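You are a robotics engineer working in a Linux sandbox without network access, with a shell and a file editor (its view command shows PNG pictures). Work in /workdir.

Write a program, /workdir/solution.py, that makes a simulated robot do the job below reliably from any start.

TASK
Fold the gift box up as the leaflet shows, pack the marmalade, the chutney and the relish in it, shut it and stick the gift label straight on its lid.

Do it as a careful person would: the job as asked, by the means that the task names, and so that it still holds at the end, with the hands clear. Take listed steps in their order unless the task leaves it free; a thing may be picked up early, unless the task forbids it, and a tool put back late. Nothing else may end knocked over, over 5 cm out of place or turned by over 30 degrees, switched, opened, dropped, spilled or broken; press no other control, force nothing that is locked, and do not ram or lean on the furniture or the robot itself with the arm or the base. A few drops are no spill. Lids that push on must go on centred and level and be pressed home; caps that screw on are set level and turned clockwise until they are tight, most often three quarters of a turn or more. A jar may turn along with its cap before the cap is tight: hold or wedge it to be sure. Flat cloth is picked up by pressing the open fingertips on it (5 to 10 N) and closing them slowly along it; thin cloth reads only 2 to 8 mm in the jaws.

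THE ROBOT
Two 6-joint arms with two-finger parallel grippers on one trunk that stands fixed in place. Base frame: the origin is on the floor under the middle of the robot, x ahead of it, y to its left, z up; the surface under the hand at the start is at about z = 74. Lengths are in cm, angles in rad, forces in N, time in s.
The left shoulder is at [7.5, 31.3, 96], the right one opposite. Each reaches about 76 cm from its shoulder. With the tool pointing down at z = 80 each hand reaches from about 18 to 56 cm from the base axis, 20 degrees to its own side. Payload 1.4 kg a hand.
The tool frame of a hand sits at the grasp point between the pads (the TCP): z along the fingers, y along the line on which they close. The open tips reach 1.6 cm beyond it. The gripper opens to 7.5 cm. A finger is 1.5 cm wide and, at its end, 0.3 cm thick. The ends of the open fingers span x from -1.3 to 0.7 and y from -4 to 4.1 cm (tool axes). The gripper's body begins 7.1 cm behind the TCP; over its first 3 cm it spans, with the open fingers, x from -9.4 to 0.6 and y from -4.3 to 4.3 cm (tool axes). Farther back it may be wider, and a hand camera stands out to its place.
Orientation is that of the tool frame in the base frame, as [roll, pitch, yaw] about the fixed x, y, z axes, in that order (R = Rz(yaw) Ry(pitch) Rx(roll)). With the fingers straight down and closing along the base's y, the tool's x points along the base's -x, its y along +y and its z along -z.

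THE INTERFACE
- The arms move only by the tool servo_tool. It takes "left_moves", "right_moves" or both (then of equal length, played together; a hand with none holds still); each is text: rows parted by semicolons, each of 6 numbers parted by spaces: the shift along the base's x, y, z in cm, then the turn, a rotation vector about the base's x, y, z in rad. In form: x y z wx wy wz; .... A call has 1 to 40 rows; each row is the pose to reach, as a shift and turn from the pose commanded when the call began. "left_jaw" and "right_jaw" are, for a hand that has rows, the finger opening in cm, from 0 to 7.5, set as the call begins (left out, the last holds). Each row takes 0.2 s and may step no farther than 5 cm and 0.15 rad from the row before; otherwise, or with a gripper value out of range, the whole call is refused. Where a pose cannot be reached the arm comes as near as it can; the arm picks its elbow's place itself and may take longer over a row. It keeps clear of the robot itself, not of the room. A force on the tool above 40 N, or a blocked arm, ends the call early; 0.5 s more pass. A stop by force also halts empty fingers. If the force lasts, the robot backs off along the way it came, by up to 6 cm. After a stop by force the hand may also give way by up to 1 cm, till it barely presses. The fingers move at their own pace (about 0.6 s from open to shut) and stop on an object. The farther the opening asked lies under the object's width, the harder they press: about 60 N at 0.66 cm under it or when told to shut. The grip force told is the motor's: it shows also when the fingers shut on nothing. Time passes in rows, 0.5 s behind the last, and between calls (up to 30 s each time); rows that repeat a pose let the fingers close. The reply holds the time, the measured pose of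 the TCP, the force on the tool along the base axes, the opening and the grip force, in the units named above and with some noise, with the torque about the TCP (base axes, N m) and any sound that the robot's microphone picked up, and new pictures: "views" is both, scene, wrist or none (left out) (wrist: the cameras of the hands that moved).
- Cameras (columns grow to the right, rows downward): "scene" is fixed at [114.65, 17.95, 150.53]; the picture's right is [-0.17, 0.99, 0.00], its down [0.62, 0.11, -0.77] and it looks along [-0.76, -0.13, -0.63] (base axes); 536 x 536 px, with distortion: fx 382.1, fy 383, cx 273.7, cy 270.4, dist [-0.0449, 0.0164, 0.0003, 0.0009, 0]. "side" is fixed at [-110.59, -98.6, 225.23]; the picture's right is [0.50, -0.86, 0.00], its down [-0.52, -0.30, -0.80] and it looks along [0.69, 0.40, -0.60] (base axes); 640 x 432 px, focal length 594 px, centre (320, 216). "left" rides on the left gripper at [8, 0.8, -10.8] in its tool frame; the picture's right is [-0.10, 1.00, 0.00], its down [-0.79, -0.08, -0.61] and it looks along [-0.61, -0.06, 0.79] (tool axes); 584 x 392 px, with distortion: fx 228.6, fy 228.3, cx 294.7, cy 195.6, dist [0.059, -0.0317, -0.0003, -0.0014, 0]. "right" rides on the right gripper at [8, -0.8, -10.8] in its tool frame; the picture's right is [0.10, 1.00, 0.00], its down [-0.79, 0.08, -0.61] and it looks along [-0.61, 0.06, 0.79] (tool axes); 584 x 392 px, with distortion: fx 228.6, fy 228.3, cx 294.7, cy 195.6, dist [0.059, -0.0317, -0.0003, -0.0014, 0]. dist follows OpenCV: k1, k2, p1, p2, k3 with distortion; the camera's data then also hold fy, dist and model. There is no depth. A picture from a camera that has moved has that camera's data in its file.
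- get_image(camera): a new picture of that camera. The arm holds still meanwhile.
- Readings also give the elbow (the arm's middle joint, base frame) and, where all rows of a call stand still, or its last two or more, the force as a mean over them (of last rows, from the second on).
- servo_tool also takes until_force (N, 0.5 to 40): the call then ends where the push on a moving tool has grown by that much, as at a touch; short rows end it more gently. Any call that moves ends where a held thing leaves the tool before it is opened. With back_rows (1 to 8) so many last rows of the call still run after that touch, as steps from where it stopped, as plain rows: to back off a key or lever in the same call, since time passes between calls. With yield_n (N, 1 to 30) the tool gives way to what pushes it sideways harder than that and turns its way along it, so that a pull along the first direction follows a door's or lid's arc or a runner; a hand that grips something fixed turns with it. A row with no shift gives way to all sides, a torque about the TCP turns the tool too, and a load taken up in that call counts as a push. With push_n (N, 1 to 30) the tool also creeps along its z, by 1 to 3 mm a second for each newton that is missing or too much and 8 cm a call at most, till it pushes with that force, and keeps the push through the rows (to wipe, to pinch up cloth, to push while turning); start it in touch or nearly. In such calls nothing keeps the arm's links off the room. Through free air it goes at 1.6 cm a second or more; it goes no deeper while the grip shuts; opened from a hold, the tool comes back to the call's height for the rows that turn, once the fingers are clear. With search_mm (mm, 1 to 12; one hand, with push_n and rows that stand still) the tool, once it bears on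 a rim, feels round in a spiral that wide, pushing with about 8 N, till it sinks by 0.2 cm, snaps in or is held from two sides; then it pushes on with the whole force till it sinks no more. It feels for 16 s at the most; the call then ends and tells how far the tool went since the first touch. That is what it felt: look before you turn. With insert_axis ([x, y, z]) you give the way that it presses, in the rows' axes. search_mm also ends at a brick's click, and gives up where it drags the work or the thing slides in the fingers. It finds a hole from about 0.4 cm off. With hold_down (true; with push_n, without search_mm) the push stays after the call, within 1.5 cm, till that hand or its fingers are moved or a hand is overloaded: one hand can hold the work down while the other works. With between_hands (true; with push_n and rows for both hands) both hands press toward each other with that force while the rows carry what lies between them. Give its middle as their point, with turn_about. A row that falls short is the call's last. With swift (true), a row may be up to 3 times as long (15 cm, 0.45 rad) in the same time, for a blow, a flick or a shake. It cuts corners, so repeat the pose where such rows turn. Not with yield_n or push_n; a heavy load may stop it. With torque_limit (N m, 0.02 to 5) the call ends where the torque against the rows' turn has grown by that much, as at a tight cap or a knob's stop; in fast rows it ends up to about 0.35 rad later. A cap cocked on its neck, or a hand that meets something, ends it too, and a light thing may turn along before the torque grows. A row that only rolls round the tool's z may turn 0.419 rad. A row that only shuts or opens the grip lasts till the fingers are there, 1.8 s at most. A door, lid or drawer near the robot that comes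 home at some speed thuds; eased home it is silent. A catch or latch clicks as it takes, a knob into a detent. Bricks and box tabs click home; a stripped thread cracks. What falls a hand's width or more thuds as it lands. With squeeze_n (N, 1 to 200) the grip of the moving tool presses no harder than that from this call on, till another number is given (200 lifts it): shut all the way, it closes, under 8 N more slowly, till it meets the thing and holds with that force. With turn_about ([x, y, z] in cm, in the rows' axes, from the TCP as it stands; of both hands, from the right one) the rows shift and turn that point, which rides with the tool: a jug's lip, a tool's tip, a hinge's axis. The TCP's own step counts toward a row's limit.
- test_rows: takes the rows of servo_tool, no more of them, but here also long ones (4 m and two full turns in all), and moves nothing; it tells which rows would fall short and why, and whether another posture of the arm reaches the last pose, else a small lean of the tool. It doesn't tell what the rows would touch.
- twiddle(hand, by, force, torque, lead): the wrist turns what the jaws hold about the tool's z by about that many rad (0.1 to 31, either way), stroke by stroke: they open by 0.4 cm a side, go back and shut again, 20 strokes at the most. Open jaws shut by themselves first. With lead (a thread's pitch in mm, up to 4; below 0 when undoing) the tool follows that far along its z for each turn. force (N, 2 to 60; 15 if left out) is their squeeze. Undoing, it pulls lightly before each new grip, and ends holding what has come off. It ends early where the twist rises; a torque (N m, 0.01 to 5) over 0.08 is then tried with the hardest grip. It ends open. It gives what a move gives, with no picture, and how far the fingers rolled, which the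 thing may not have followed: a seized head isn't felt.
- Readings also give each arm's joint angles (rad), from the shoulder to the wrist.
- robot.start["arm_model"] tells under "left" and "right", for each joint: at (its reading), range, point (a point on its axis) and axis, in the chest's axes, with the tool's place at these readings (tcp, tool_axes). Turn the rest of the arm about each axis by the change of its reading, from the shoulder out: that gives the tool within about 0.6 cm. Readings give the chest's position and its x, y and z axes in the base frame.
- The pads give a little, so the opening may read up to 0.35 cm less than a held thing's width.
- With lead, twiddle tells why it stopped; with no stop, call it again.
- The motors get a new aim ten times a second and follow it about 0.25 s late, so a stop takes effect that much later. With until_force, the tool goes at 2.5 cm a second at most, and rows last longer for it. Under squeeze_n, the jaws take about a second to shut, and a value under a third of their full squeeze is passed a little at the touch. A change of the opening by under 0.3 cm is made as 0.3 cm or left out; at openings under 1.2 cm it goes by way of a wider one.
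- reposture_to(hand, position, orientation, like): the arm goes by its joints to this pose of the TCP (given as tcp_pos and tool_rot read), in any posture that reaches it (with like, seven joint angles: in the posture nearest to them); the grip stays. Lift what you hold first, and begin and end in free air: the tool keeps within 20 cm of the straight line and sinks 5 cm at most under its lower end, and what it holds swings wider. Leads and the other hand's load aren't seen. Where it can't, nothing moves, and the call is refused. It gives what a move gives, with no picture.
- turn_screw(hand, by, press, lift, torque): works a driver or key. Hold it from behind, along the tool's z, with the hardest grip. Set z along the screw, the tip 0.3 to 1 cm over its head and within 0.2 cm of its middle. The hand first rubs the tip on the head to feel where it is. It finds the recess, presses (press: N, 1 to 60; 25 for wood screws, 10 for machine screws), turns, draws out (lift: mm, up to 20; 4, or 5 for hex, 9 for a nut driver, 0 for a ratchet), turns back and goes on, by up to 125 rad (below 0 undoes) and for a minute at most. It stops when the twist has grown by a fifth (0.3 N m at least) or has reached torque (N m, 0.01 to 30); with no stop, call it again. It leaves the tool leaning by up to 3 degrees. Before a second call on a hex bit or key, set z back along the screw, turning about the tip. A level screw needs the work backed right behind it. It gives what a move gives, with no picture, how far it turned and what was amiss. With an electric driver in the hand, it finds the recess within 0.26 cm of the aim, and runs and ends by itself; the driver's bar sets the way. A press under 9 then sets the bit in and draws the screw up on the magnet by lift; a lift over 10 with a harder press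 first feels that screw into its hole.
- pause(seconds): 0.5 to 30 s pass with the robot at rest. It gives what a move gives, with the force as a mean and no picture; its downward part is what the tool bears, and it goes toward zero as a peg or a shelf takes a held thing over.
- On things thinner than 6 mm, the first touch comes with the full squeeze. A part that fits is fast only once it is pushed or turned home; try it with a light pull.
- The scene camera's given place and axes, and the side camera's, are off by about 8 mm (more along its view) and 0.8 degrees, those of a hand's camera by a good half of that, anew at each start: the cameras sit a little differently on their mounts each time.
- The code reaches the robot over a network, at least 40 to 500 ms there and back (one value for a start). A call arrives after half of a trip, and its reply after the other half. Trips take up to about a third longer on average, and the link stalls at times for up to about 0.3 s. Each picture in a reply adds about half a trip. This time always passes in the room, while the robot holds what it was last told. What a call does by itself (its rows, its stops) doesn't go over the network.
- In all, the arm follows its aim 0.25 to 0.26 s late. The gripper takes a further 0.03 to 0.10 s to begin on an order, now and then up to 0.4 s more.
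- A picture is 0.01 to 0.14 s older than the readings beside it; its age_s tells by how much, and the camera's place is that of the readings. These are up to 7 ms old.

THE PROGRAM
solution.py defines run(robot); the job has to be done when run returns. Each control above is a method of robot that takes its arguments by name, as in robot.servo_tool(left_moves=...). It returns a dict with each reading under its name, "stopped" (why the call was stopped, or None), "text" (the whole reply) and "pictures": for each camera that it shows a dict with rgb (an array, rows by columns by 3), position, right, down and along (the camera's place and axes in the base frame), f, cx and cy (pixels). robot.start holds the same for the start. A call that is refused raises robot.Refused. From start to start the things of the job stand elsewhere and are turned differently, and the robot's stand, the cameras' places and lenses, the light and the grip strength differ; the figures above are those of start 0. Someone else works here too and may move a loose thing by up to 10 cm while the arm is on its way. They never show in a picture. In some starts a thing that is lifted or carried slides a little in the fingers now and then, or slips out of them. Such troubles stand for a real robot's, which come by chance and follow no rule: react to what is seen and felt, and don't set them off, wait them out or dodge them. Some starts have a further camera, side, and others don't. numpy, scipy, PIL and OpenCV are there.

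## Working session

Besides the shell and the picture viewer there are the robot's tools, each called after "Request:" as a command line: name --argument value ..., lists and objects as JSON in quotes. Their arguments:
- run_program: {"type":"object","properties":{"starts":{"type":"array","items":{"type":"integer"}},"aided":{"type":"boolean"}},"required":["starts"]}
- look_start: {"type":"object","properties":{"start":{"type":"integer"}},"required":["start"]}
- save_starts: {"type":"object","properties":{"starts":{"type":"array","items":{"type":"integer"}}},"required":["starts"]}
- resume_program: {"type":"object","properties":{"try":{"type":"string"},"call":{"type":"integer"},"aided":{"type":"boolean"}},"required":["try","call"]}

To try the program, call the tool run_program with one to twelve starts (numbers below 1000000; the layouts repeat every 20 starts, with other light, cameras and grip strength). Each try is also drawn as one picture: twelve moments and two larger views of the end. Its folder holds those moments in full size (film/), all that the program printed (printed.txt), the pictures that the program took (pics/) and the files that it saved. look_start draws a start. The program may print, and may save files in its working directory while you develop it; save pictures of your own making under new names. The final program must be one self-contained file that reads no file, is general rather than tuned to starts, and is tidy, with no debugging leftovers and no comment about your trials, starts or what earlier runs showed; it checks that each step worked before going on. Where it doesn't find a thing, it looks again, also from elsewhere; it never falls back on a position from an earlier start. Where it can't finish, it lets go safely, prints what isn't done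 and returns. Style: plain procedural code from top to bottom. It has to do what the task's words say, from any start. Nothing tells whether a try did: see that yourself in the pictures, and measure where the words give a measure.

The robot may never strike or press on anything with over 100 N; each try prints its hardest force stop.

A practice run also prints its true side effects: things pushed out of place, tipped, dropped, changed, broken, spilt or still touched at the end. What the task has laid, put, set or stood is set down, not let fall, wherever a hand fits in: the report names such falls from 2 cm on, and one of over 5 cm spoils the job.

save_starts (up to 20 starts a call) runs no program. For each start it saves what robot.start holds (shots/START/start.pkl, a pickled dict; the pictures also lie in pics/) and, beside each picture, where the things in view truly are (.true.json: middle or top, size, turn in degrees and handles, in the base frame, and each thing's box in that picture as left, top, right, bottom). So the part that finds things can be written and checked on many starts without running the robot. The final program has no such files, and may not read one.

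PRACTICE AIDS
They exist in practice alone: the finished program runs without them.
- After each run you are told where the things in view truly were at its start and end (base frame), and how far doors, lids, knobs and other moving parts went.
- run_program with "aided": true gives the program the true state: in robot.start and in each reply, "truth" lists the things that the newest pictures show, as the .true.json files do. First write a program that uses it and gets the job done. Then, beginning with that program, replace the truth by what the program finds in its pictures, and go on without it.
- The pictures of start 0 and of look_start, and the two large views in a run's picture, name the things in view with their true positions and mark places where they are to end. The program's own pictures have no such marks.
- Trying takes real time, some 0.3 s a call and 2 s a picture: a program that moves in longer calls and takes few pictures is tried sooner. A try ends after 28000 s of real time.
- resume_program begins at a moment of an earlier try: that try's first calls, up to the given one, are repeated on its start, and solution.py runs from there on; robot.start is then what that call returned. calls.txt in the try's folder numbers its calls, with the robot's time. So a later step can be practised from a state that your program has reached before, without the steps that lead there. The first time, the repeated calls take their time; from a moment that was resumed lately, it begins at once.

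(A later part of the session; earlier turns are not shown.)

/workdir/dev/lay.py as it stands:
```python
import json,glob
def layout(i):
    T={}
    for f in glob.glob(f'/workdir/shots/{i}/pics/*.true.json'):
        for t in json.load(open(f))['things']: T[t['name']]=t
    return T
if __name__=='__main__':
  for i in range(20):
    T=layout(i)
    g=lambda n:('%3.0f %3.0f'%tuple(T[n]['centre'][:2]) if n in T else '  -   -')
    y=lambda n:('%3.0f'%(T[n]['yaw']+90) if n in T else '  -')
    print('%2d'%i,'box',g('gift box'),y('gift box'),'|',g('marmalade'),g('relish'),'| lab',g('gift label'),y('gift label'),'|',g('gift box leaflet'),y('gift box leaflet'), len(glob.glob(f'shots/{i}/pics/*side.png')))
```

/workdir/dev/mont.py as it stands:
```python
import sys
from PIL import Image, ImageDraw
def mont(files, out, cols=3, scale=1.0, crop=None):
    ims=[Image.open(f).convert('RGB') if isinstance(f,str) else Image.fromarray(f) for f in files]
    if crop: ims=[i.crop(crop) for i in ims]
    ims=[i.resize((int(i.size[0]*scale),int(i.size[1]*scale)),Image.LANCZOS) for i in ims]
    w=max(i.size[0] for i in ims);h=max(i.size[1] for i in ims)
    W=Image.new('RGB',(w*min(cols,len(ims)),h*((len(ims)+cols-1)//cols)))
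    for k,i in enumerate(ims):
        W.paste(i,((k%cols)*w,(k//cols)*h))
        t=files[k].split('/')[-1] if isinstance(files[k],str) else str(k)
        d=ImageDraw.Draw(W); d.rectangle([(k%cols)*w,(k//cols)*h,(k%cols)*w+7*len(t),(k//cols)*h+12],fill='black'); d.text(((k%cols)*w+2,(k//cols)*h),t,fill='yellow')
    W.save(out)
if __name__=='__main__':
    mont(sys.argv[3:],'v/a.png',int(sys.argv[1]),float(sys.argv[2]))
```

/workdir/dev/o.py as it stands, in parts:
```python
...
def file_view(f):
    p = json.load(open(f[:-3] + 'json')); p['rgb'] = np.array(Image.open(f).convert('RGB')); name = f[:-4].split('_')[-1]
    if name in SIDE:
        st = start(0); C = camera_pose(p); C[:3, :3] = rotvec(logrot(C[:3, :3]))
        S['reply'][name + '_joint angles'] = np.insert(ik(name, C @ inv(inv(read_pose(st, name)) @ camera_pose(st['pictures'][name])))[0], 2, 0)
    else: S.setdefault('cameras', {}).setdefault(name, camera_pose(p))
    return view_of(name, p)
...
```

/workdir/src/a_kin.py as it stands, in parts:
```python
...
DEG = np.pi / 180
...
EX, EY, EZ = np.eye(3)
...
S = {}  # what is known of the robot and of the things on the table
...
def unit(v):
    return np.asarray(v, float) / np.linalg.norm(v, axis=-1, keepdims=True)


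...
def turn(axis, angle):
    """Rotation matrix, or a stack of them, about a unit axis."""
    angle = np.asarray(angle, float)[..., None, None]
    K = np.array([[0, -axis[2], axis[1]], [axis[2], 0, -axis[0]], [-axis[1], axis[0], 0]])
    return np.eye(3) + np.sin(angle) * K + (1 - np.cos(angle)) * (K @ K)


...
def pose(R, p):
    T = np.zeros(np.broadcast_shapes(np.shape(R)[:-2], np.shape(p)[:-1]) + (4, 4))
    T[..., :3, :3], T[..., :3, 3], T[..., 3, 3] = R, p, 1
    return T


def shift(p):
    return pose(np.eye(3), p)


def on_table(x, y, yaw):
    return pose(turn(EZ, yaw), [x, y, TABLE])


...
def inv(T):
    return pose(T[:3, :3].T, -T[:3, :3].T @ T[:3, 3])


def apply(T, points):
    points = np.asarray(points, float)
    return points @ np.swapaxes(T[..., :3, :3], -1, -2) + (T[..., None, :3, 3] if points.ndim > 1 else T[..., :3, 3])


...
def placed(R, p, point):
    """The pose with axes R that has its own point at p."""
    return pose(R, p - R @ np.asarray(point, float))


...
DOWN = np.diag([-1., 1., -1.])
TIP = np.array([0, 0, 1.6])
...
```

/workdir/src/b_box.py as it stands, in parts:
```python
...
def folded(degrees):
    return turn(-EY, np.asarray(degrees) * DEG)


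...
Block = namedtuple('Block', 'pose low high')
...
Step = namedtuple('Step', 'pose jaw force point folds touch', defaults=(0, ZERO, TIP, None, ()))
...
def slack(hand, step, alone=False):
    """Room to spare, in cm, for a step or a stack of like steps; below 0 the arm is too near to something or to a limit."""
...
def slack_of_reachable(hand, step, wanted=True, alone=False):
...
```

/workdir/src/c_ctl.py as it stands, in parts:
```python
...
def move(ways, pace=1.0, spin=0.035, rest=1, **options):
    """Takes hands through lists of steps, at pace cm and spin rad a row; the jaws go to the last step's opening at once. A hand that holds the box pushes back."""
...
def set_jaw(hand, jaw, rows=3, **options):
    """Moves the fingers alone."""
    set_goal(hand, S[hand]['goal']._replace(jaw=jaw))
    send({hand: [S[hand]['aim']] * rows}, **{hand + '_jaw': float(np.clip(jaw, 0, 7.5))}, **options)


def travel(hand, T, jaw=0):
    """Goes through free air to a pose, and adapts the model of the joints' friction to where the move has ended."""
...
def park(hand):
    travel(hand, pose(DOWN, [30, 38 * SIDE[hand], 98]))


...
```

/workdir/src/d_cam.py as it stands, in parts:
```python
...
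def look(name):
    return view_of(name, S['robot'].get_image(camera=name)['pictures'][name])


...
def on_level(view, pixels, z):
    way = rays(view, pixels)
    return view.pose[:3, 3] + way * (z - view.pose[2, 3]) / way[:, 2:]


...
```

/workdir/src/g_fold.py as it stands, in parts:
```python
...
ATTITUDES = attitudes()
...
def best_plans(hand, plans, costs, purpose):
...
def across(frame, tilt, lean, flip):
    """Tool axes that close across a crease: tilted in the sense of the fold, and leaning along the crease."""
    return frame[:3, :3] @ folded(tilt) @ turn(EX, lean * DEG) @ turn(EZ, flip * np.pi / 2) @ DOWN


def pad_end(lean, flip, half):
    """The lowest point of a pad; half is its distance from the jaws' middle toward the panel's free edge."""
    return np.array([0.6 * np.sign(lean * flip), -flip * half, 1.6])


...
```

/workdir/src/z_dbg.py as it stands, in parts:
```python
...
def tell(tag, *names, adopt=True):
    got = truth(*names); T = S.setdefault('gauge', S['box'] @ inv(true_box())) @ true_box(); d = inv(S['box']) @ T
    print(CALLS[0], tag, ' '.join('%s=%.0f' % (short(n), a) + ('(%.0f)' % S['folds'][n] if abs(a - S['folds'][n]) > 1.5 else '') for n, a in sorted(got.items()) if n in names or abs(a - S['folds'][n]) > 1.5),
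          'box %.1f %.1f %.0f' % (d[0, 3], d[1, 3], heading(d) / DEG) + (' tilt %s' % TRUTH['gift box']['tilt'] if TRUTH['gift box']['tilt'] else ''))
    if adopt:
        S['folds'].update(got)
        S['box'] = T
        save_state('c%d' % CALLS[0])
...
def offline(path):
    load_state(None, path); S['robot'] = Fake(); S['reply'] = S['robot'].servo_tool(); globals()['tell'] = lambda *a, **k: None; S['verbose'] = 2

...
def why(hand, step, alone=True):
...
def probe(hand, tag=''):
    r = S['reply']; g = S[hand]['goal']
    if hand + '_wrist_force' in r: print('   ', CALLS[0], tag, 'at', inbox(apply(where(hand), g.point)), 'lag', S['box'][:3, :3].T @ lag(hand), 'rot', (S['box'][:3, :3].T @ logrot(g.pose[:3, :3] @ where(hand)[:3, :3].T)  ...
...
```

```bash
cd /workdir; python3 - <<'E'
import json,glob
for f in glob.glob('shots/9/pics/*.true.json')[:1]:
    d=json.load(open(f)); d=d if isinstance(d,list) else d.get('things',d)
    for t in d:
        if 'box' not in t['name']: print(t)
E
cat > dev/f1.py <<'E'
def job():
    park('left')
    L = S['gauge'] @ pose(turn(EZ, -20 * DEG), [41.8, -32, 81.5])
    print(S['blocks']['feeder'].pose)
    for lean, yaw, back, up in [(30, 0, 10, 4), (85, 0, 9, 2), (75, 55, 8, 2)]:
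        R = L[:3, :3] @ turn(EZ, yaw * DEG) @ turn(EY, -lean * DEG) @ DOWN
        for roll in ((0,) if lean < 50 else (90, -90, 0)):
            T = placed(R @ turn(EZ, roll * DEG), apply(L, [-back, 0, up]), TIP)
            print(lean, yaw, roll, slack('right', Step(T, 4)), why('right', Step(T, 4)))
E
./go dev/f1.py 093_start9/c443 off
```

```text
{'name': 'marmalade', 'centre': [43.5, 27.5, 76.7], 'size': [4.4, 4.4, 4.2], 'yaw': 24.0, 'tilt': 0, 'foot_top_z': [74.6, 78.8], 'box': [179, 201, 189, 225]}
{'name': 'chutney', 'centre': [39.0, 34.4, 76.7], 'size': [4.4, 4.4, 4.2], 'yaw': 33.0, 'tilt': 0, 'foot_top_z': [74.6, 78.8]}
{'name': 'relish', 'centre': [34.5, 41.2, 76.7], 'size': [4.4, 4.4, 4.2], 'yaw': 42.0, 'tilt': 0, 'foot_top_z': [74.6, 78.8], 'box': [92, 260, 119, 275]}
{'name': 'gift label', 'centre': [41.8, -32.0, 81.5], 'size': [6.0, 8.5, 0.0], 'yaw': -110.0, 'tilt': 0, 'foot_top_z': [81.4, 81.6], 'box': [465, 171, 505, 221]}
[[  0.94   0.34   0.    45.6 ]
 [ -0.34   0.94   0.   -33.4 ]
 [  0.     0.     1.    74.  ]
 [  0.     0.     0.     1.  ]]
30 0 0 4.080303691531538 trunk#63 4.08
85 0 90 -56.918996977182 limit[ 0.3 -4.3  3.   3.   2.3  1.6]#0 -56.92
85 0 -90 -19.386211219712365 limit[ 0.8  1.3  2.9 -2.4  2.7 -1.4]#0 -18.95
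85 0 0 -26.945741311111163 limit[ 0.6  1.4  3.1 -2.8  2.5  0.1]#0 -26.51
75 55 90 -1.473533077230219 trunk#63 -1.47
75 55 -90 -14.398931189415038 limit[-0.5  1.1  3.2 -2.2  0.5 -2.1]#0 -13.96
75 55 0 -0.9910728266617888 limit[-0.6  0.2  3.1 -1.1  0.5 -0.5]#0 -0.99
```

```bash
cd /workdir && cat > dev/f1.py <<'E'
def cam_pose(hand, target, eye):
    M = S[hand]['mount']; T = placed(ATTITUDES, eye, M[:3, 3]); C = T @ M
    c = C[:, :3, 2] @ unit(target - eye); sp = slack_of_reachable(hand, Step(T), c > .85)
    k = np.argmax(np.minimum(sp, 1) + 5 * c); print(sp[k], c[k]); return T[k]
def job():
    park('left')
    L = S['gauge'] @ pose(turn(EZ, -20 * DEG), [41.8, -32, 81.5])
    for eye in [(-5, 16, 1), (-12, 6, 12)]:
        travel('right', cam_pose('right', apply(L, [-2, 0, 0]), apply(L, eye)))
        if 'Fake' not in str(S['robot']): look('right')
    for yaw in range(-120, 121, 15):
        o = []
        for lean in (90, 75, 60, 45):
          for roll in (90, -90):
            T = placed(L[:3, :3] @ turn(EZ, yaw * DEG) @ turn(EY, -lean * DEG) @ DOWN @ turn(EZ, roll * DEG), apply(L, [-3.2, -2 * np.sin(yaw * DEG), 0]), TIP)
            o.append(max(slack('right', Step(T, 3)), -9))
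        if 'Fake' in str(S['robot']): print(yaw, np.round(o, 1))
E
./go dev/f1.py 093_start9/c443 off
```

```text
1.8307023162780887 0.9389820778909285
1.0997319420660379 0.9942428813285644
-120 [-9.  -9.  -9.  -9.  -9.  -9.  -2.8 -5.5]
-105 [-9.  -9.  -9.  -9.  -5.9 -9.  -1.6 -2.7]
-90 [-9.  -9.  -7.8 -9.  -1.8 -5.6 -4.  -1.5]
-75 [-9.  -9.  -3.1 -7.7 -3.7 -1.7 -8.8 -1.2]
-60 [-6.  -9.  -2.  -2.2 -9.  -1.4 -9.  -1.2]
-45 [-4.3 -8.8 -9.  -1.8 -9.  -1.2 -9.  -0.8]
-30 [-9.  -9.  -9.  -0.8 -9.  -0.4 -9.  -0.2]
-15 [-9.  -9.  -9.  -0.6 -2.5 -0.3 -3.5  0. ]
0 [-9.  -9.  -9.  -7.9 -1.7 -0.1  0.2  0.2]
15 [-9.  -9.  -9.  -9.  -1.2 -0.7  0.1  0.1]
30 [-9.  -9.  -9.  -9.  -0.4 -2.  -0.1 -0.1]
45 [-9.  -9.  -1.1 -9.  -0.7 -1.  -0.6 -1. ]
60 [-9.  -9.  -1.4 -6.5 -1.3 -9.  -1.2 -9. ]
75 [-6.8 -4.3 -1.9 -9.  -1.6 -9.  -1.2 -9. ]
90 [-9.  -4.3 -2.1 -3.6 -1.7 -9.  -1.4 -9. ]
105 [-9.  -7.5 -4.  -1.8 -1.7 -5.4 -1.6 -9. ]
120 [-9.  -9.  -9.  -5.  -2.2 -1.9 -1.6 -5.8]
```

Request:
resume_program --try "093_start9" --call 443 --aided true

```text
start 9: the program ran to its end; ended at 1100 s after 8 calls; force stops 0; side effects: none; picture: runs/094_start9/film.png
truly, at the start (base frame, cm): gift box middle [35.3, 2.1, 74.1], turned -79.0 degrees; marmalade middle [43.5, 27.5, 76.7], turned 24.0 degrees; gift box inside top [35.7, 2.2, 74.3], turned -79.0 degrees; chutney middle [39.0, 34.4, 76.7], turned 33.0 degrees; relish middle [34.5, 41.2, 76.7], turned 42.0 degrees; gift label middle [41.8, -32.0, 81.5], turned -110.0 degrees; gift box front wall middle [26.6, 0.3, 74.1], turned to 0.0 degrees (shut 90.0, open 0.0); gift box right front ear middle [29.1, -11.4, 74.1], turned to -0.0 degrees (shut 90.0, open 0.0); gift box right outer wall middle [37.9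, -10.8, 74.1], turned to -0.0 degrees (shut 90.0, open 0.0); gift box left front ear middle [24.3, 12.1, 74.1], turned to -0.0 degrees (shut 90.0, open 0.0); gift box right wall top middle [38.6, -14.3, 74.1], turned to 0.0 degrees (shut 90.0, open 0.0); gift box left inner wall middle [31.3, 21.9, 74.1], turned to 0.0 degrees (shut 90.0, open 0.0); gift box left outer wall middle [32.7, 14.9, 74.1], turned to -0.0 degrees (shut 90.0, open 0.0); gift box back wall middle [44.0, 3.8, 74.1], turned to -0.0 degrees (shut 90.0, open 0.0); gift box left wall top middle [32.0, 18.4, 74.1], turned to 0.0 degrees (shut 90.0, open 0.0); gift box right inner wall middle [39.3, -17.7, 74.1], turned to 0.0 degrees (shut 90.0, open 0.0)
truly, at the end (base frame, cm): gift box middle [38.7, 3.3, 74.1], turned -83.0 degrees; chutney middle [38.8, 3.4, 76.4], turned 6.0 degrees; gift label middle [41.8, -32.0, 81.5], turned -110.0 degrees; label feeder middle [45.6, -33.4, 77.7], turned -110.0 degrees; gift box right wall top middle [39.9, -6.1, 80.7], turned to 81.8 degrees (shut 90.0, open 0.0); gift box right outer wall middle [39.9, -6.5, 77.4], turned to 89.6 degrees (shut 90.0, open 0.0); gift box right inner wall middle [39.9, -5.8, 77.6], turned to 97.5 degrees (shut 90.0, open 0.0); jar tray middle [39.0, 34.3, 74.6], turned 33.0 degrees; gift box left wall top middle [37.6, 12.8, 80.7], turned to 81.5 degrees (shut 90.0, open 0.0); gift box left outer wall middle [37.5, 13.1, 77.4], turned to 89.6 degrees (shut 90.0, open 0.0); gift box lid middle [38.8, 3.3, 80.4], turned to 91.5 degrees (shut 90.0, open 0.0); gift box left inner wall middle [37.6, 12.4, 77.6], turned to 97.8 degrees (shut 90.0, open 0.0); gift box tuck flap middle [33.4, 2.7, 77.3], turned to 88.1 degrees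 (shut 90.0, open 0.0); gift box front wall middle [33.1, 2.6, 77.4], turned to 89.4 degrees (shut 90.0, open 0.0); gift box left lid wing middle [37.9, 11.4, 78.1], turned to 103.2 degrees (shut 90.0, open 0.0); gift box back wall middle [44.3, 4.0, 77.4], turned to 90.9 degrees (shut 90.0, open 0.0)
truly, parts that move: gift box front wall turns from 90 (shut) to 0 (open) degrees: 0 at the start, 0 to 89.4 on the way, 89.4 at the end; gift box right front ear turns from 90 (shut) to 0 (open) degrees: -0 at the start, -0 to 89.5 on the way, 89.5 at the end; gift box right outer wall turns from 90 (shut) to 0 (open) degrees: -0 at the start, -0 to 89.6 on the way, 89.6 at the end; gift box left front ear turns from 90 (shut) to 0 (open) degrees: -0 at the start, -0 to -0 on the way, -0 at the end; gift box right wall top turns from 90 (shut) to 0 (open) degrees: 0 at the start, 0 to 81.8 on the way, 81.8 at the end; gift box left inner wall turns from 90 (shut) to 0 (open) degrees: 0 at the start, 0 to 97.8 on the way, 97.8 at the end; gift box left outer wall turns from 90 (shut) to 0 (open) degrees: -0 at the start, -0 to 89.6 on the way, 89.6 at the end; gift box back wall turns from 90 (shut) to 0 (open) degrees: -0 at the start, -0 to 90.9 on the way, 90.9 at the end
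1.8307023162780887 0.9389820778909285
1.0997319420660379 0.9942428813285644
```

```bash
cd /workdir && python3 - <<'E'
import sys,glob; sys.path.insert(0,'dev'); from mont import mont
fs=sorted(glob.glob('runs/094_start9/pics/*right.png'))[-2:]
mont(fs,'v/a.png',2,1.3,None)
E
```

```text
(no output)
```

View /workdir/v/a.png

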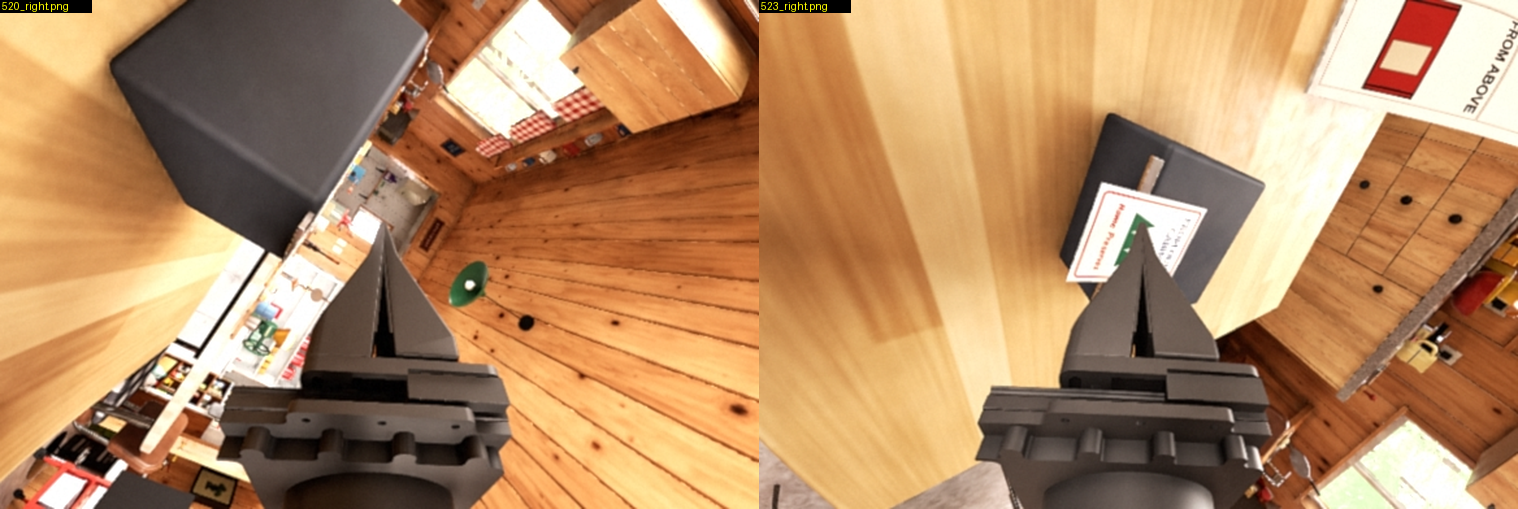

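```bash
cd /workdir && cat dev/o.py && python3 dev/lay.py
```

```text
"""offline helpers for the new code base: exec(open('dev/o.py').read())"""
import sys, json, glob, pickle
sys.path.insert(0, '/workdir/dev')
from mont import mont
from PIL import Image
import solution as s
from solution import *
def start(i): return pickle.load(open(f'/workdir/shots/{i}/start.pkl', 'rb'))
def read_pose(r, h): return pose(Rotation.from_euler('xyz', r[h + '_tool_rot']).as_matrix(), r[h + '_tcp_pos'])
def file_view(f):
    p = json.load(open(f[:-3] + 'json')); p['rgb'] = np.array(Image.open(f).convert('RGB')); name = f[:-4].split('_')[-1]
    if name in SIDE:
        st = start(0); C = camera_pose(p); C[:3, :3] = rotvec(logrot(C[:3, :3]))
        S['reply'][name + '_joint angles'] = np.insert(ik(name, C @ inv(inv(read_pose(st, name)) @ camera_pose(st['pictures'][name])))[0], 2, 0)
    else: S.setdefault('cameras', {}).setdefault(name, camera_pose(p))
    return view_of(name, p)
def wire(im, v, pts, k=1, col=(0, 255, 0)):
    pts = np.r_[pts, pts[:1]]
    for a, b in zip(pts, pts[1:]):
        uv = project(v, np.linspace(a, b, 12)); uv = uv[uv[:, 0] > -900] * k - .5
        if len(uv) > 1: cv2.polylines(im, [np.round(uv * 16).astype(np.int32)], False, col, 1, cv2.LINE_AA, 4)
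def overlay(v, k=1, changes=None):
    im = cv2.resize(v.rgb, None, fx=k, fy=k, interpolation=cv2.INTER_CUBIC)
    for n, T in panel_frames(changes).items(): wire(im, v, apply(T, np.c_[PANELS[n].corners, [CARD] * len(PANELS[n].corners)]), k)
    return im
 0 box  31  -8  12 |  44  37  50  22 | lab  39 -46 -39 |   -   -   - 1
 1 box  32 -16  15 |  47  34  34  23 | lab  42 -46 -31 |   -   -   - 1
 2 box  26 -13  24 |  30  15  38  30 | lab  35 -54 -32 |   -   -   - 1
 3 box  27  -8  -8 |  39  26  23  22 | lab  49 -39  30 |   -   -   - 1
 4 box  26 -15 -32 |  37  34  34  18 | lab  27 -49  -1 |   -   -   - 1
 5 box  34   8  24 |  29  40  42  51 | lab  46 -34  12 |   -   -   - 1
 6 box  41  -3   1 |  40  32  56  34 | lab  53 -38  10 |   -   -   - 1
 7 box  33  -5 -13 |  64  24  47  23 | lab  34 -44 -14 |   -   -   - 1
 8 box  41  -6  14 |  49  30  63  22 | lab  55 -48  30 |   -   -   - 1
 9 box  35   2  11 |  44  28  34  41 | lab  42 -32 -20 |   -   -   - 1
10 box  34   4  18 |  51  47  44  32 | lab  46 -43  41 |   -   -   - 1
11 box  37  -3 -11 |  34  32  51  33 | lab  41 -38  28 |   -   -   - 1
12 box  25   4 -20 |  47  37  31  39 | lab  45 -35  50 |   -   -   - 1
13 box  34 -11 -20 |  60  27  58  11 | lab  36 -46 -23 |   -   -   - 1
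14 box  30 -12   9 |  30  24  40  37 | lab  41 -46 -11 |   -   -   - 1
15 box  27 -14   6 |  51   4  62  17 | lab  24 -63  -3 |   -   -   - 1
16 box  26 -10  33 |  30  33  40  20 | lab  25 -48  28 |   -   -   - 1
17 box  42 -16  -4 |  57  11  44  21 | lab  40 -53 -31 |   -   -   - 1
18 box  39 -18  10 |  65   7  49   6 | lab  27 -62 -11 |   -   -   - 1
19 box  32  -3  46 |  25  40  40  33 | lab  45 -40  35 |   -   -   - 1
```

```bash
cd /workdir && python3 - <<'E'
exec(open('dev/o.py').read())
s.offline('093_start9/c443')
fs=sorted(glob.glob('runs/094_start9/pics/*right.png'))[-2:]
L = S['gauge'] @ pose(turn(EZ, -20 * DEG), [41.8, -32, 81.5])
v=file_view(fs[1])
px=(np.array([(1100,183),(1068,280),(1207,208),(1152,156),(1163,160),(1168,144),(1265,183),(1108,113)])-[759,0])/1.3
print(apply(inv(L),on_level(v,px,81.5)))
print(apply(inv(L),on_level(v,px[-1:],74)))
a=cv2.resize(v.rgb[80:250,220:400],None,fx=3.5,fy=3.5,interpolation=cv2.INTER_CUBIC)
b=cv2.resize(file_view(fs[0]).rgb[90:260,150:330],None,fx=3.5,fy=3.5,interpolation=cv2.INTER_CUBIC)
Image.fromarray(np.hstack([a,b])).save('v/a.png')
for f in glob.glob('shots/*/pics/*.true.json'):
    for t in json.load(open(f)):
        if 'feeder' in t['name']: print(t); break
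    else: continue
    break
E
```

```text
[[-4.13  2.71  0.  ]
 [-3.89 -3.06  0.  ]
 [ 4.35  2.84  0.  ]
 [-1.81  4.7   0.  ]
 [-1.01  4.71  0.  ]
 [-1.14  5.51  0.  ]
 [ 9.16  5.69  0.  ]
 [-4.92  5.67  0.  ]]
[[-0.53  5.46 -7.5 ]]Traceback (most recent call last):
  File "<stdin>", line 14, in <module>
TypeError: string indices must be integers, not 'str'
```

View /workdir/v/a.png

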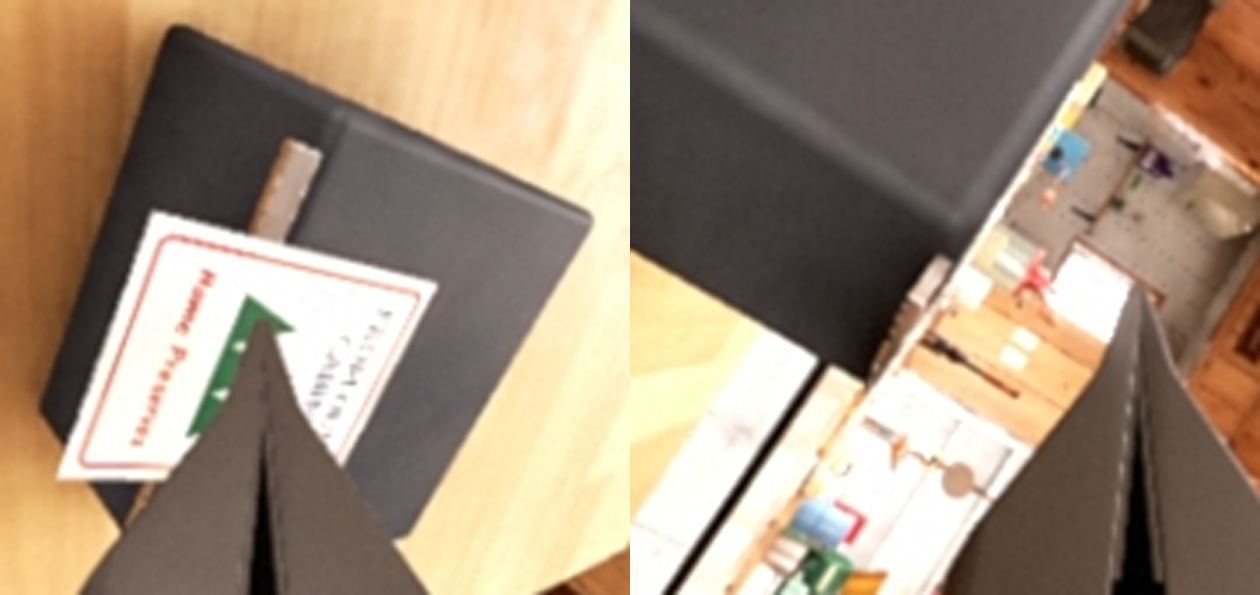

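```bash
cd /workdir; python3 - <<'E'
exec(open('dev/o.py').read())
import io,contextlib
with contextlib.redirect_stdout(io.StringIO()): from lay import layout
s.offline('093_start9/c443')
S['box']=on_table(40,10,0)
for i in range(20):
    t=layout(i)['gift label']; L=pose(turn(EZ,(t['yaw']+90)*DEG),t['centre'])
    S['blocks']={'feeder':Block(L,[-1.2,-6,-7.5],[9.8,6,-0.4])}
    F=L@pose(turn(EZ,np.pi),[-2.6,0,0]); o=[]
    for tilt in (-30,-40,-50,-60,-70,-80):
        r=[(min(slack('right',Step(placed(across(F,tilt,lean,flip),apply(F,folded(tilt)@[0,0,up]),TIP),4),True) for up in (0,4)),lean,flip) for lean in range(-45,46,15) for flip in (1,-1)]
        b=max(r,key=lambda a:min(a[0],.5)-abs(a[1])*.003); o.append('%5.1f %3d %2d'%(max(b[0],-9),*b[1:]))
    print(i,' |'.join(o))
print(layout(0).keys()); print(json.load(open(glob.glob('shots/0/pics/*scene.true.json')[0])).keys())
E
python3 - <<'E'
import sys,glob; sys.path.insert(0,'/workdir/dev'); from mont import mont
mont([glob.glob('/workdir/shots/%d/pics/*side.png'%i)[0] for i in range(20) if glob.glob('/workdir/shots/%d/pics/*side.png'%i)][:8],'/workdir/v/a.png',4,0.6,None)
E
```

```text
0   1.2   0  1 |  1.5   0  1 |  1.7   0 -1 |  1.4   0 -1 |  0.9  15 -1 |  1.3  30 -1
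1   1.2   0  1 |  1.5   0  1 |  1.7   0  1 |  1.6   0 -1 |  1.8  15 -1 |  0.6  30 -1
2   1.2   0  1 |  1.5   0  1 |  1.7   0  1 |  0.5   0  1 |  0.9 -45  1 | -0.2 -45  1
3   1.2   0  1 |  1.5   0  1 |  1.7   0  1 |  1.9   0  1 |  1.9   0  1 |  1.5   0  1
4   1.2   0  1 |  1.5   0  1 |  1.2   0  1 |  1.8 -30  1 |  1.7 -30  1 | -0.9 -30 -1
5   1.2   0  1 |  1.5   0  1 |  1.7   0  1 |  1.9   0  1 |  1.5   0  1 |  1.3 -30  1
6   1.2   0  1 |  1.5   0  1 |  1.7   0  1 |  1.9   0  1 |  1.9   0  1 |  1.4 -15  1
7   1.2   0  1 |  1.5   0  1 |  0.6 -15  1 |  0.8 -30  1 | -1.0 -15  1 | -3.9 -30  1
8   1.2   0  1 |  1.5   0  1 |  1.7   0  1 |  1.9   0  1 |  1.9   0  1 |  1.5   0  1
9   1.2   0  1 |  1.5   0  1 |  1.7   0 -1 |  1.7   0 -1 |  1.4  15 -1 |  0.8  30 -1
10   1.2   0  1 |  1.5   0  1 |  1.7   0  1 |  1.9   0  1 |  1.9   0  1 |  1.5   0  1
11   1.2   0  1 |  1.5   0  1 |  1.7   0  1 |  1.9   0  1 |  0.9 -15  1 | -0.3 -15  1
12   1.2   0  1 |  1.5   0  1 |  1.7   0  1 |  1.9   0  1 |  1.9   0  1 |  1.5   0  1
13   1.2   0  1 |  1.5   0  1 |  1.7 -15  1 |  0.8 -15  1 | -0.5  45 -1 | -2.7  45 -1
14   1.2   0  1 |  1.5   0  1 |  1.7   0  1 |  1.9   0  1 |  1.2 -15  1 |  0.1 -45  1
15   1.2   0  1 |  1.5   0  1 |  1.7   0  1 |  1.9   0  1 |  1.9   0  1 |  1.5   0  1
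16   1.2   0  1 |  1.5   0  1 |  1.7   0  1 |  1.8   0  1 |  1.7   0  1 | -0.8   0 -1
17   1.2   0  1 |  1.5   0  1 |  1.7   0  1 |  1.9   0  1 |  1.7 -30  1 |  0.8  45 -1
18   1.2   0  1 |  1.5   0  1 |  1.7   0  1 |  1.9   0  1 |  1.9   0  1 |  1.5   0  1
19   1.2   0  1 |  1.5   0  1 |  1.7   0  1 |  1.9   0  1 |  1.9   0  1 |  1.5   0  1
dict_keys(['gift box', 'marmalade', 'gift box inside', 'chutney', 'relish', 'gift label', 'gift box front wall', 'gift box right front ear', 'gift box left front ear', 'gift box right outer wall', 'gift box left outer wall', 'gift box back wall', 'gift box right wall top', 'gift box left wall top', 'gift box right back ear', 'gift box left back ear'])
dict_keys(['time_s', 'things'])
```

View /workdir/v/a.png

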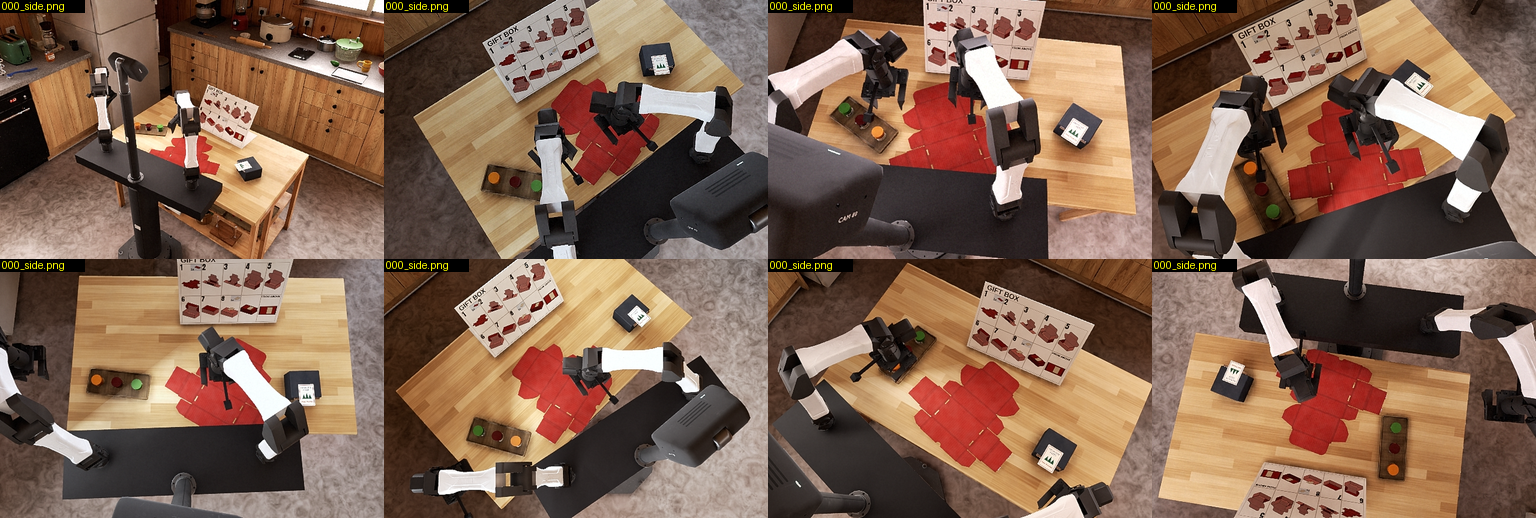

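```bash
cd /workdir && python3 - <<'E'
import glob,numpy as np,cv2
from PIL import Image
fs=[glob.glob('/workdir/shots/%d/pics/*side.png'%i)[0] for i in range(20) if glob.glob('/workdir/shots/%d/pics/*side.png'%i)][:8]
print([f.split('/')[3] for f in fs])
cs=[(247,134),(582,53),(1022,65),(1350,43),(245,311),(590,293),(1055,368),(1245,472)]
o=[]
for f,(x,y) in zip(fs,cs):
    im=np.array(Image.open(f).convert('RGB')); x=int((x%384)/.6); y=int((y%259)/.6)
    o.append(cv2.resize(im[y-22:y+22,x-28:x+28],None,fx=5,fy=5,interpolation=cv2.INTER_CUBIC))
Image.fromarray(np.vstack([np.hstack(o[:4]),np.hstack(o[4:])])).save('v/a.png')
E
```

```text
['0', '1', '2', '3', '4', '5', '6', '7']
```

View /workdir/v/a.png

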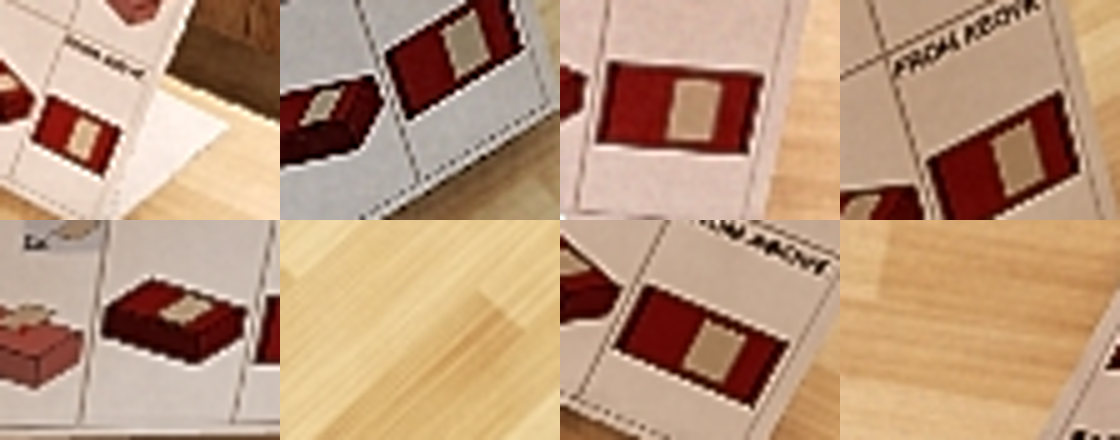

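```bash
cd /workdir && cat > src/j_label.py <<'E'
# ---------------------------------------------------------------- the label
# The label's frame: in its middle, x toward the top of its lettering.

LABEL_LENGTH, LABEL_WIDTH, LABEL_LEVEL = 8.5, 6.0, 81.5
LABEL_SEAT = shift([0.15, -2.2, 6.65])
NIP = pose(turn(EZ, np.pi), [-2.75, 0, 0])


def label_grip(label, stance, jaw, out=0, up=0):
    """The step in which the fingers reach over the near end of a label."""
    tilt, lean, flip = stance
    frame = label @ NIP
    return Step(placed(across(frame, tilt, lean, flip), apply(frame, [out, 0, up]), pad_end(lean, flip, 0)), jaw, touch=('lid', 'tuck', 'front'))


def take_label(hand):
    label = S['label']

    def plan(stance):
        grip, back = partial(label_grip, label, stance), 4 * folded(stance[0])[::2, 2]
        return [grip(3.5, *back), grip(3.5), grip(0), grip(0, -0.5, 3), grip(0, -1.5, 8)]
    choices = [(tilt, lean, flip) for tilt in (-45, -53, -60, -68) for lean in (-20, -10, 0, 10, 20) for flip in (1, -1)]
    steps = best_plans(hand, [plan(stance) for stance in choices], [0.01 * tilt + 0.012 * abs(lean) for tilt, lean, _ in choices], 'take the label')[0][0]
    travel(hand, steps[0].pose, steps[0].jaw)
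    move({hand: steps[1:2]}, pace=0.6); probe(hand, 'at'); look(hand)
    set_jaw(hand, 0, 1, squeeze_n=200); probe(hand, 'shut'); look(hand)
    for step in steps[3:]: move({hand: [step]}, pace=0.4); probe(hand, 'lift'); look(hand); print(TRUTH['gift label'])


E
cat > dev/f1.py <<'E'
def job():
    S['label'] = L = S['gauge'] @ pose(turn(EZ, -20 * DEG), [41.8, -32, 81.5])
    S['blocks']['feeder'] = Block(L, [-1.2, -6, -7.5], [9.8, 6, -0.4])
    S['verbose'] = 2
    take_label('right'); tell('label')
E
./go dev/f1.py 093_start9/c443 off 2>&1 | head -2
```

```text
Traceback (most recent call last):
  File "<string>", line 4, in <module>
```

Request:
resume_program --try "093_start9" --call 443 --aided true

```text
start 9: the program ran to its end; ended at 1096 s after 12 calls; force stops 0; side effects: jam label is still touched; picture: runs/095_start9/film.png
truly, at the start (base frame, cm): gift box middle [35.3, 2.1, 74.1], turned -79.0 degrees; marmalade middle [43.5, 27.5, 76.7], turned 24.0 degrees; gift box inside top [35.7, 2.2, 74.3], turned -79.0 degrees; chutney middle [39.0, 34.4, 76.7], turned 33.0 degrees; relish middle [34.5, 41.2, 76.7], turned 42.0 degrees; gift label middle [41.8, -32.0, 81.5], turned -110.0 degrees; gift box front wall middle [26.6, 0.3, 74.1], turned to 0.0 degrees (shut 90.0, open 0.0); gift box right front ear middle [29.1, -11.4, 74.1], turned to -0.0 degrees (shut 90.0, open 0.0); gift box right outer wall middle [37.9, -10.8, 74.1], turned to -0.0 degrees (shut 90.0, open 0.0); gift box left front ear middle [24.3, 12.1, 74.1], turned to -0.0 degrees (shut 90.0, open 0.0); gift box right wall top middle [38.6, -14.3, 74.1], turned to 0.0 degrees (shut 90.0, open 0.0); gift box left inner wall middle [31.3, 21.9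, 74.1], turned to 0.0 degrees (shut 90.0, open 0.0); gift box left outer wall middle [32.7, 14.9, 74.1], turned to -0.0 degrees (shut 90.0, open 0.0); gift box back wall middle [44.0, 3.8, 74.1], turned to -0.0 degrees (shut 90.0, open 0.0); gift box left wall top middle [32.0, 18.4, 74.1], turned to 0.0 degrees (shut 90.0, open 0.0); gift box right inner wall middle [39.3, -17.7, 74.1], turned to 0.0 degrees (shut 90.0, open 0.0)
truly, at the end (base frame, cm): gift box middle [38.7, 3.3, 74.1], turned -83.0 degrees; gift label middle [42.5, -32.4, 87.6], turned -109.0 degrees; gift box lid middle [38.8, 3.3, 80.4], turned to 91.5 degrees (shut 90.0, open 0.0); gift box front wall middle [33.1, 2.6, 77.4], turned to 89.4 degrees (shut 90.0, open 0.0); gift box left wall top middle [37.6, 12.8, 80.7], turned to 81.5 degrees (shut 90.0, open 0.0); gift box right wall top middle [39.9, -6.1, 80.7], turned to 81.8 degrees (shut 90.0, open 0.0); gift box left inner wall middle [37.6, 12.4, 77.6], turned to 97.8 degrees (shut 90.0, open 0.0); gift box back wall middle [44.3, 4.0, 77.4], turned to 90.9 degrees (shut 90.0, open 0.0); gift box left outer wall middle [37.5, 13.1, 77.4], turned to 89.6 degrees (shut 90.0, open 0.0); gift box right inner wall middle [39.9, -5.8, 77.6], turned to 97.5 degrees (shut 90.0, open 0.0); label feeder middle [45.6, -33.4, 77.7], turned -110.0 degrees; gift box right outer wall middle [39.9, -6.5, 77.4], turned to 89.6 degrees (shut 90.0, open 0.0); jar tray middle [39.0, 34.3, 74.6], turned 33.0 degrees; gift box leaflet middle [76.9, -4.6, 87.3], turned -96.0 degrees
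truly, parts that move: gift box front wall turns from 90 (shut) to 0 (open) degrees: 0 at the start, 0 to 89.4 on the way, 89.4 at the end; gift box right front ear turns from 90 (shut) to 0 (open) degrees: -0 at the start, -0 to -0 on the way, -0 at the end; gift box right outer wall turns from 90 (shut) to 0 (open) degrees: -0 at the start, -0 to 89.6 on the way, 89.6 at the end; gift box left front ear turns from 90 (shut) to 0 (open) degrees: -0 at the start, -0 to -0 on the way, -0 at the end; gift box right wall top turns from 90 (shut) to 0 (open) degrees: 0 at the start, 0 to 81.8 on the way, 81.8 at the end; gift box left inner wall turns from 90 (shut) to 0 (open) degrees: 0 at the start, 0 to 97.8 on the way, 97.8 at the end; gift box left outer wall turns from 90 (shut) to 0 (open) degrees: -0 at the start, -0 to 89.6 on the way, 89.6 at the end; gift box back wall turns from 90 (shut) to 0 (open) degrees: -0 at the start, -0 to 90.9 on the way, 90.9 at the end
  take the label r 1.19 (-3.6 -34.2 7.5 z+7-4-5 x-4-8+0) (-3.6 -34.2 7.5 z+7-4-5 x-4-8+0) (-3.6 -34.2 7.5 z+7-4-5 x-4-8+0)
    447 at at [ -3.28 -33.98   7.59] lag [-0.35 -0.2  -0.09] rot [-0.  0. -0.] F [-3.  1.  4.] gap 3.5 0.1
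    449 shut at [ -2.93 -34.01   8.23] lag [-0.7  -0.17 -0.73] rot [ 0.  2. -0.] F [-4.  2.  4.] gap 0.02 59.6
    451 lift at [ -2.95 -34.22  10.54] lag [-0.23 -0.18 -0.04] rot [-0.  0. -1.] F [-1.  0. -4.] gap 0.02 60.3
{'name': 'gift label', 'centre': [42.0, -32.1, 83.3], 'size': [6.0, 8.5, 0.0], 'yaw': -109.0, 'tilt': 24, 'foot_top_z': [81.5, 85.1], 'call': 452}
    453 lift at [ -2.16 -34.76  15.48] lag [-0.13 -0.09  0.02] rot [-0. -0. -0.] F [ 0.  1. -4.] gap 0.02 59.4
{'name': 'gift label', 'centre': [42.5, -32.4, 87.6], 'size': [6.0, 8.5, 0.0], 'yaw': -109.0, 'tilt': 36, 'foot_top_z': [85.2, 90.1], 'call': 454}
455 label  box 0.0 0.0 -0
```

```bash
cd /workdir && python3 - <<'E'
import sys,glob; sys.path.insert(0,'dev'); from mont import mont
fs=sorted(glob.glob('runs/095_start9/pics/*right.png'))[-4:]
mont(fs,'v/a.png',4,1.4,(170,40,420,290))
E
```

```text
(no output)
```

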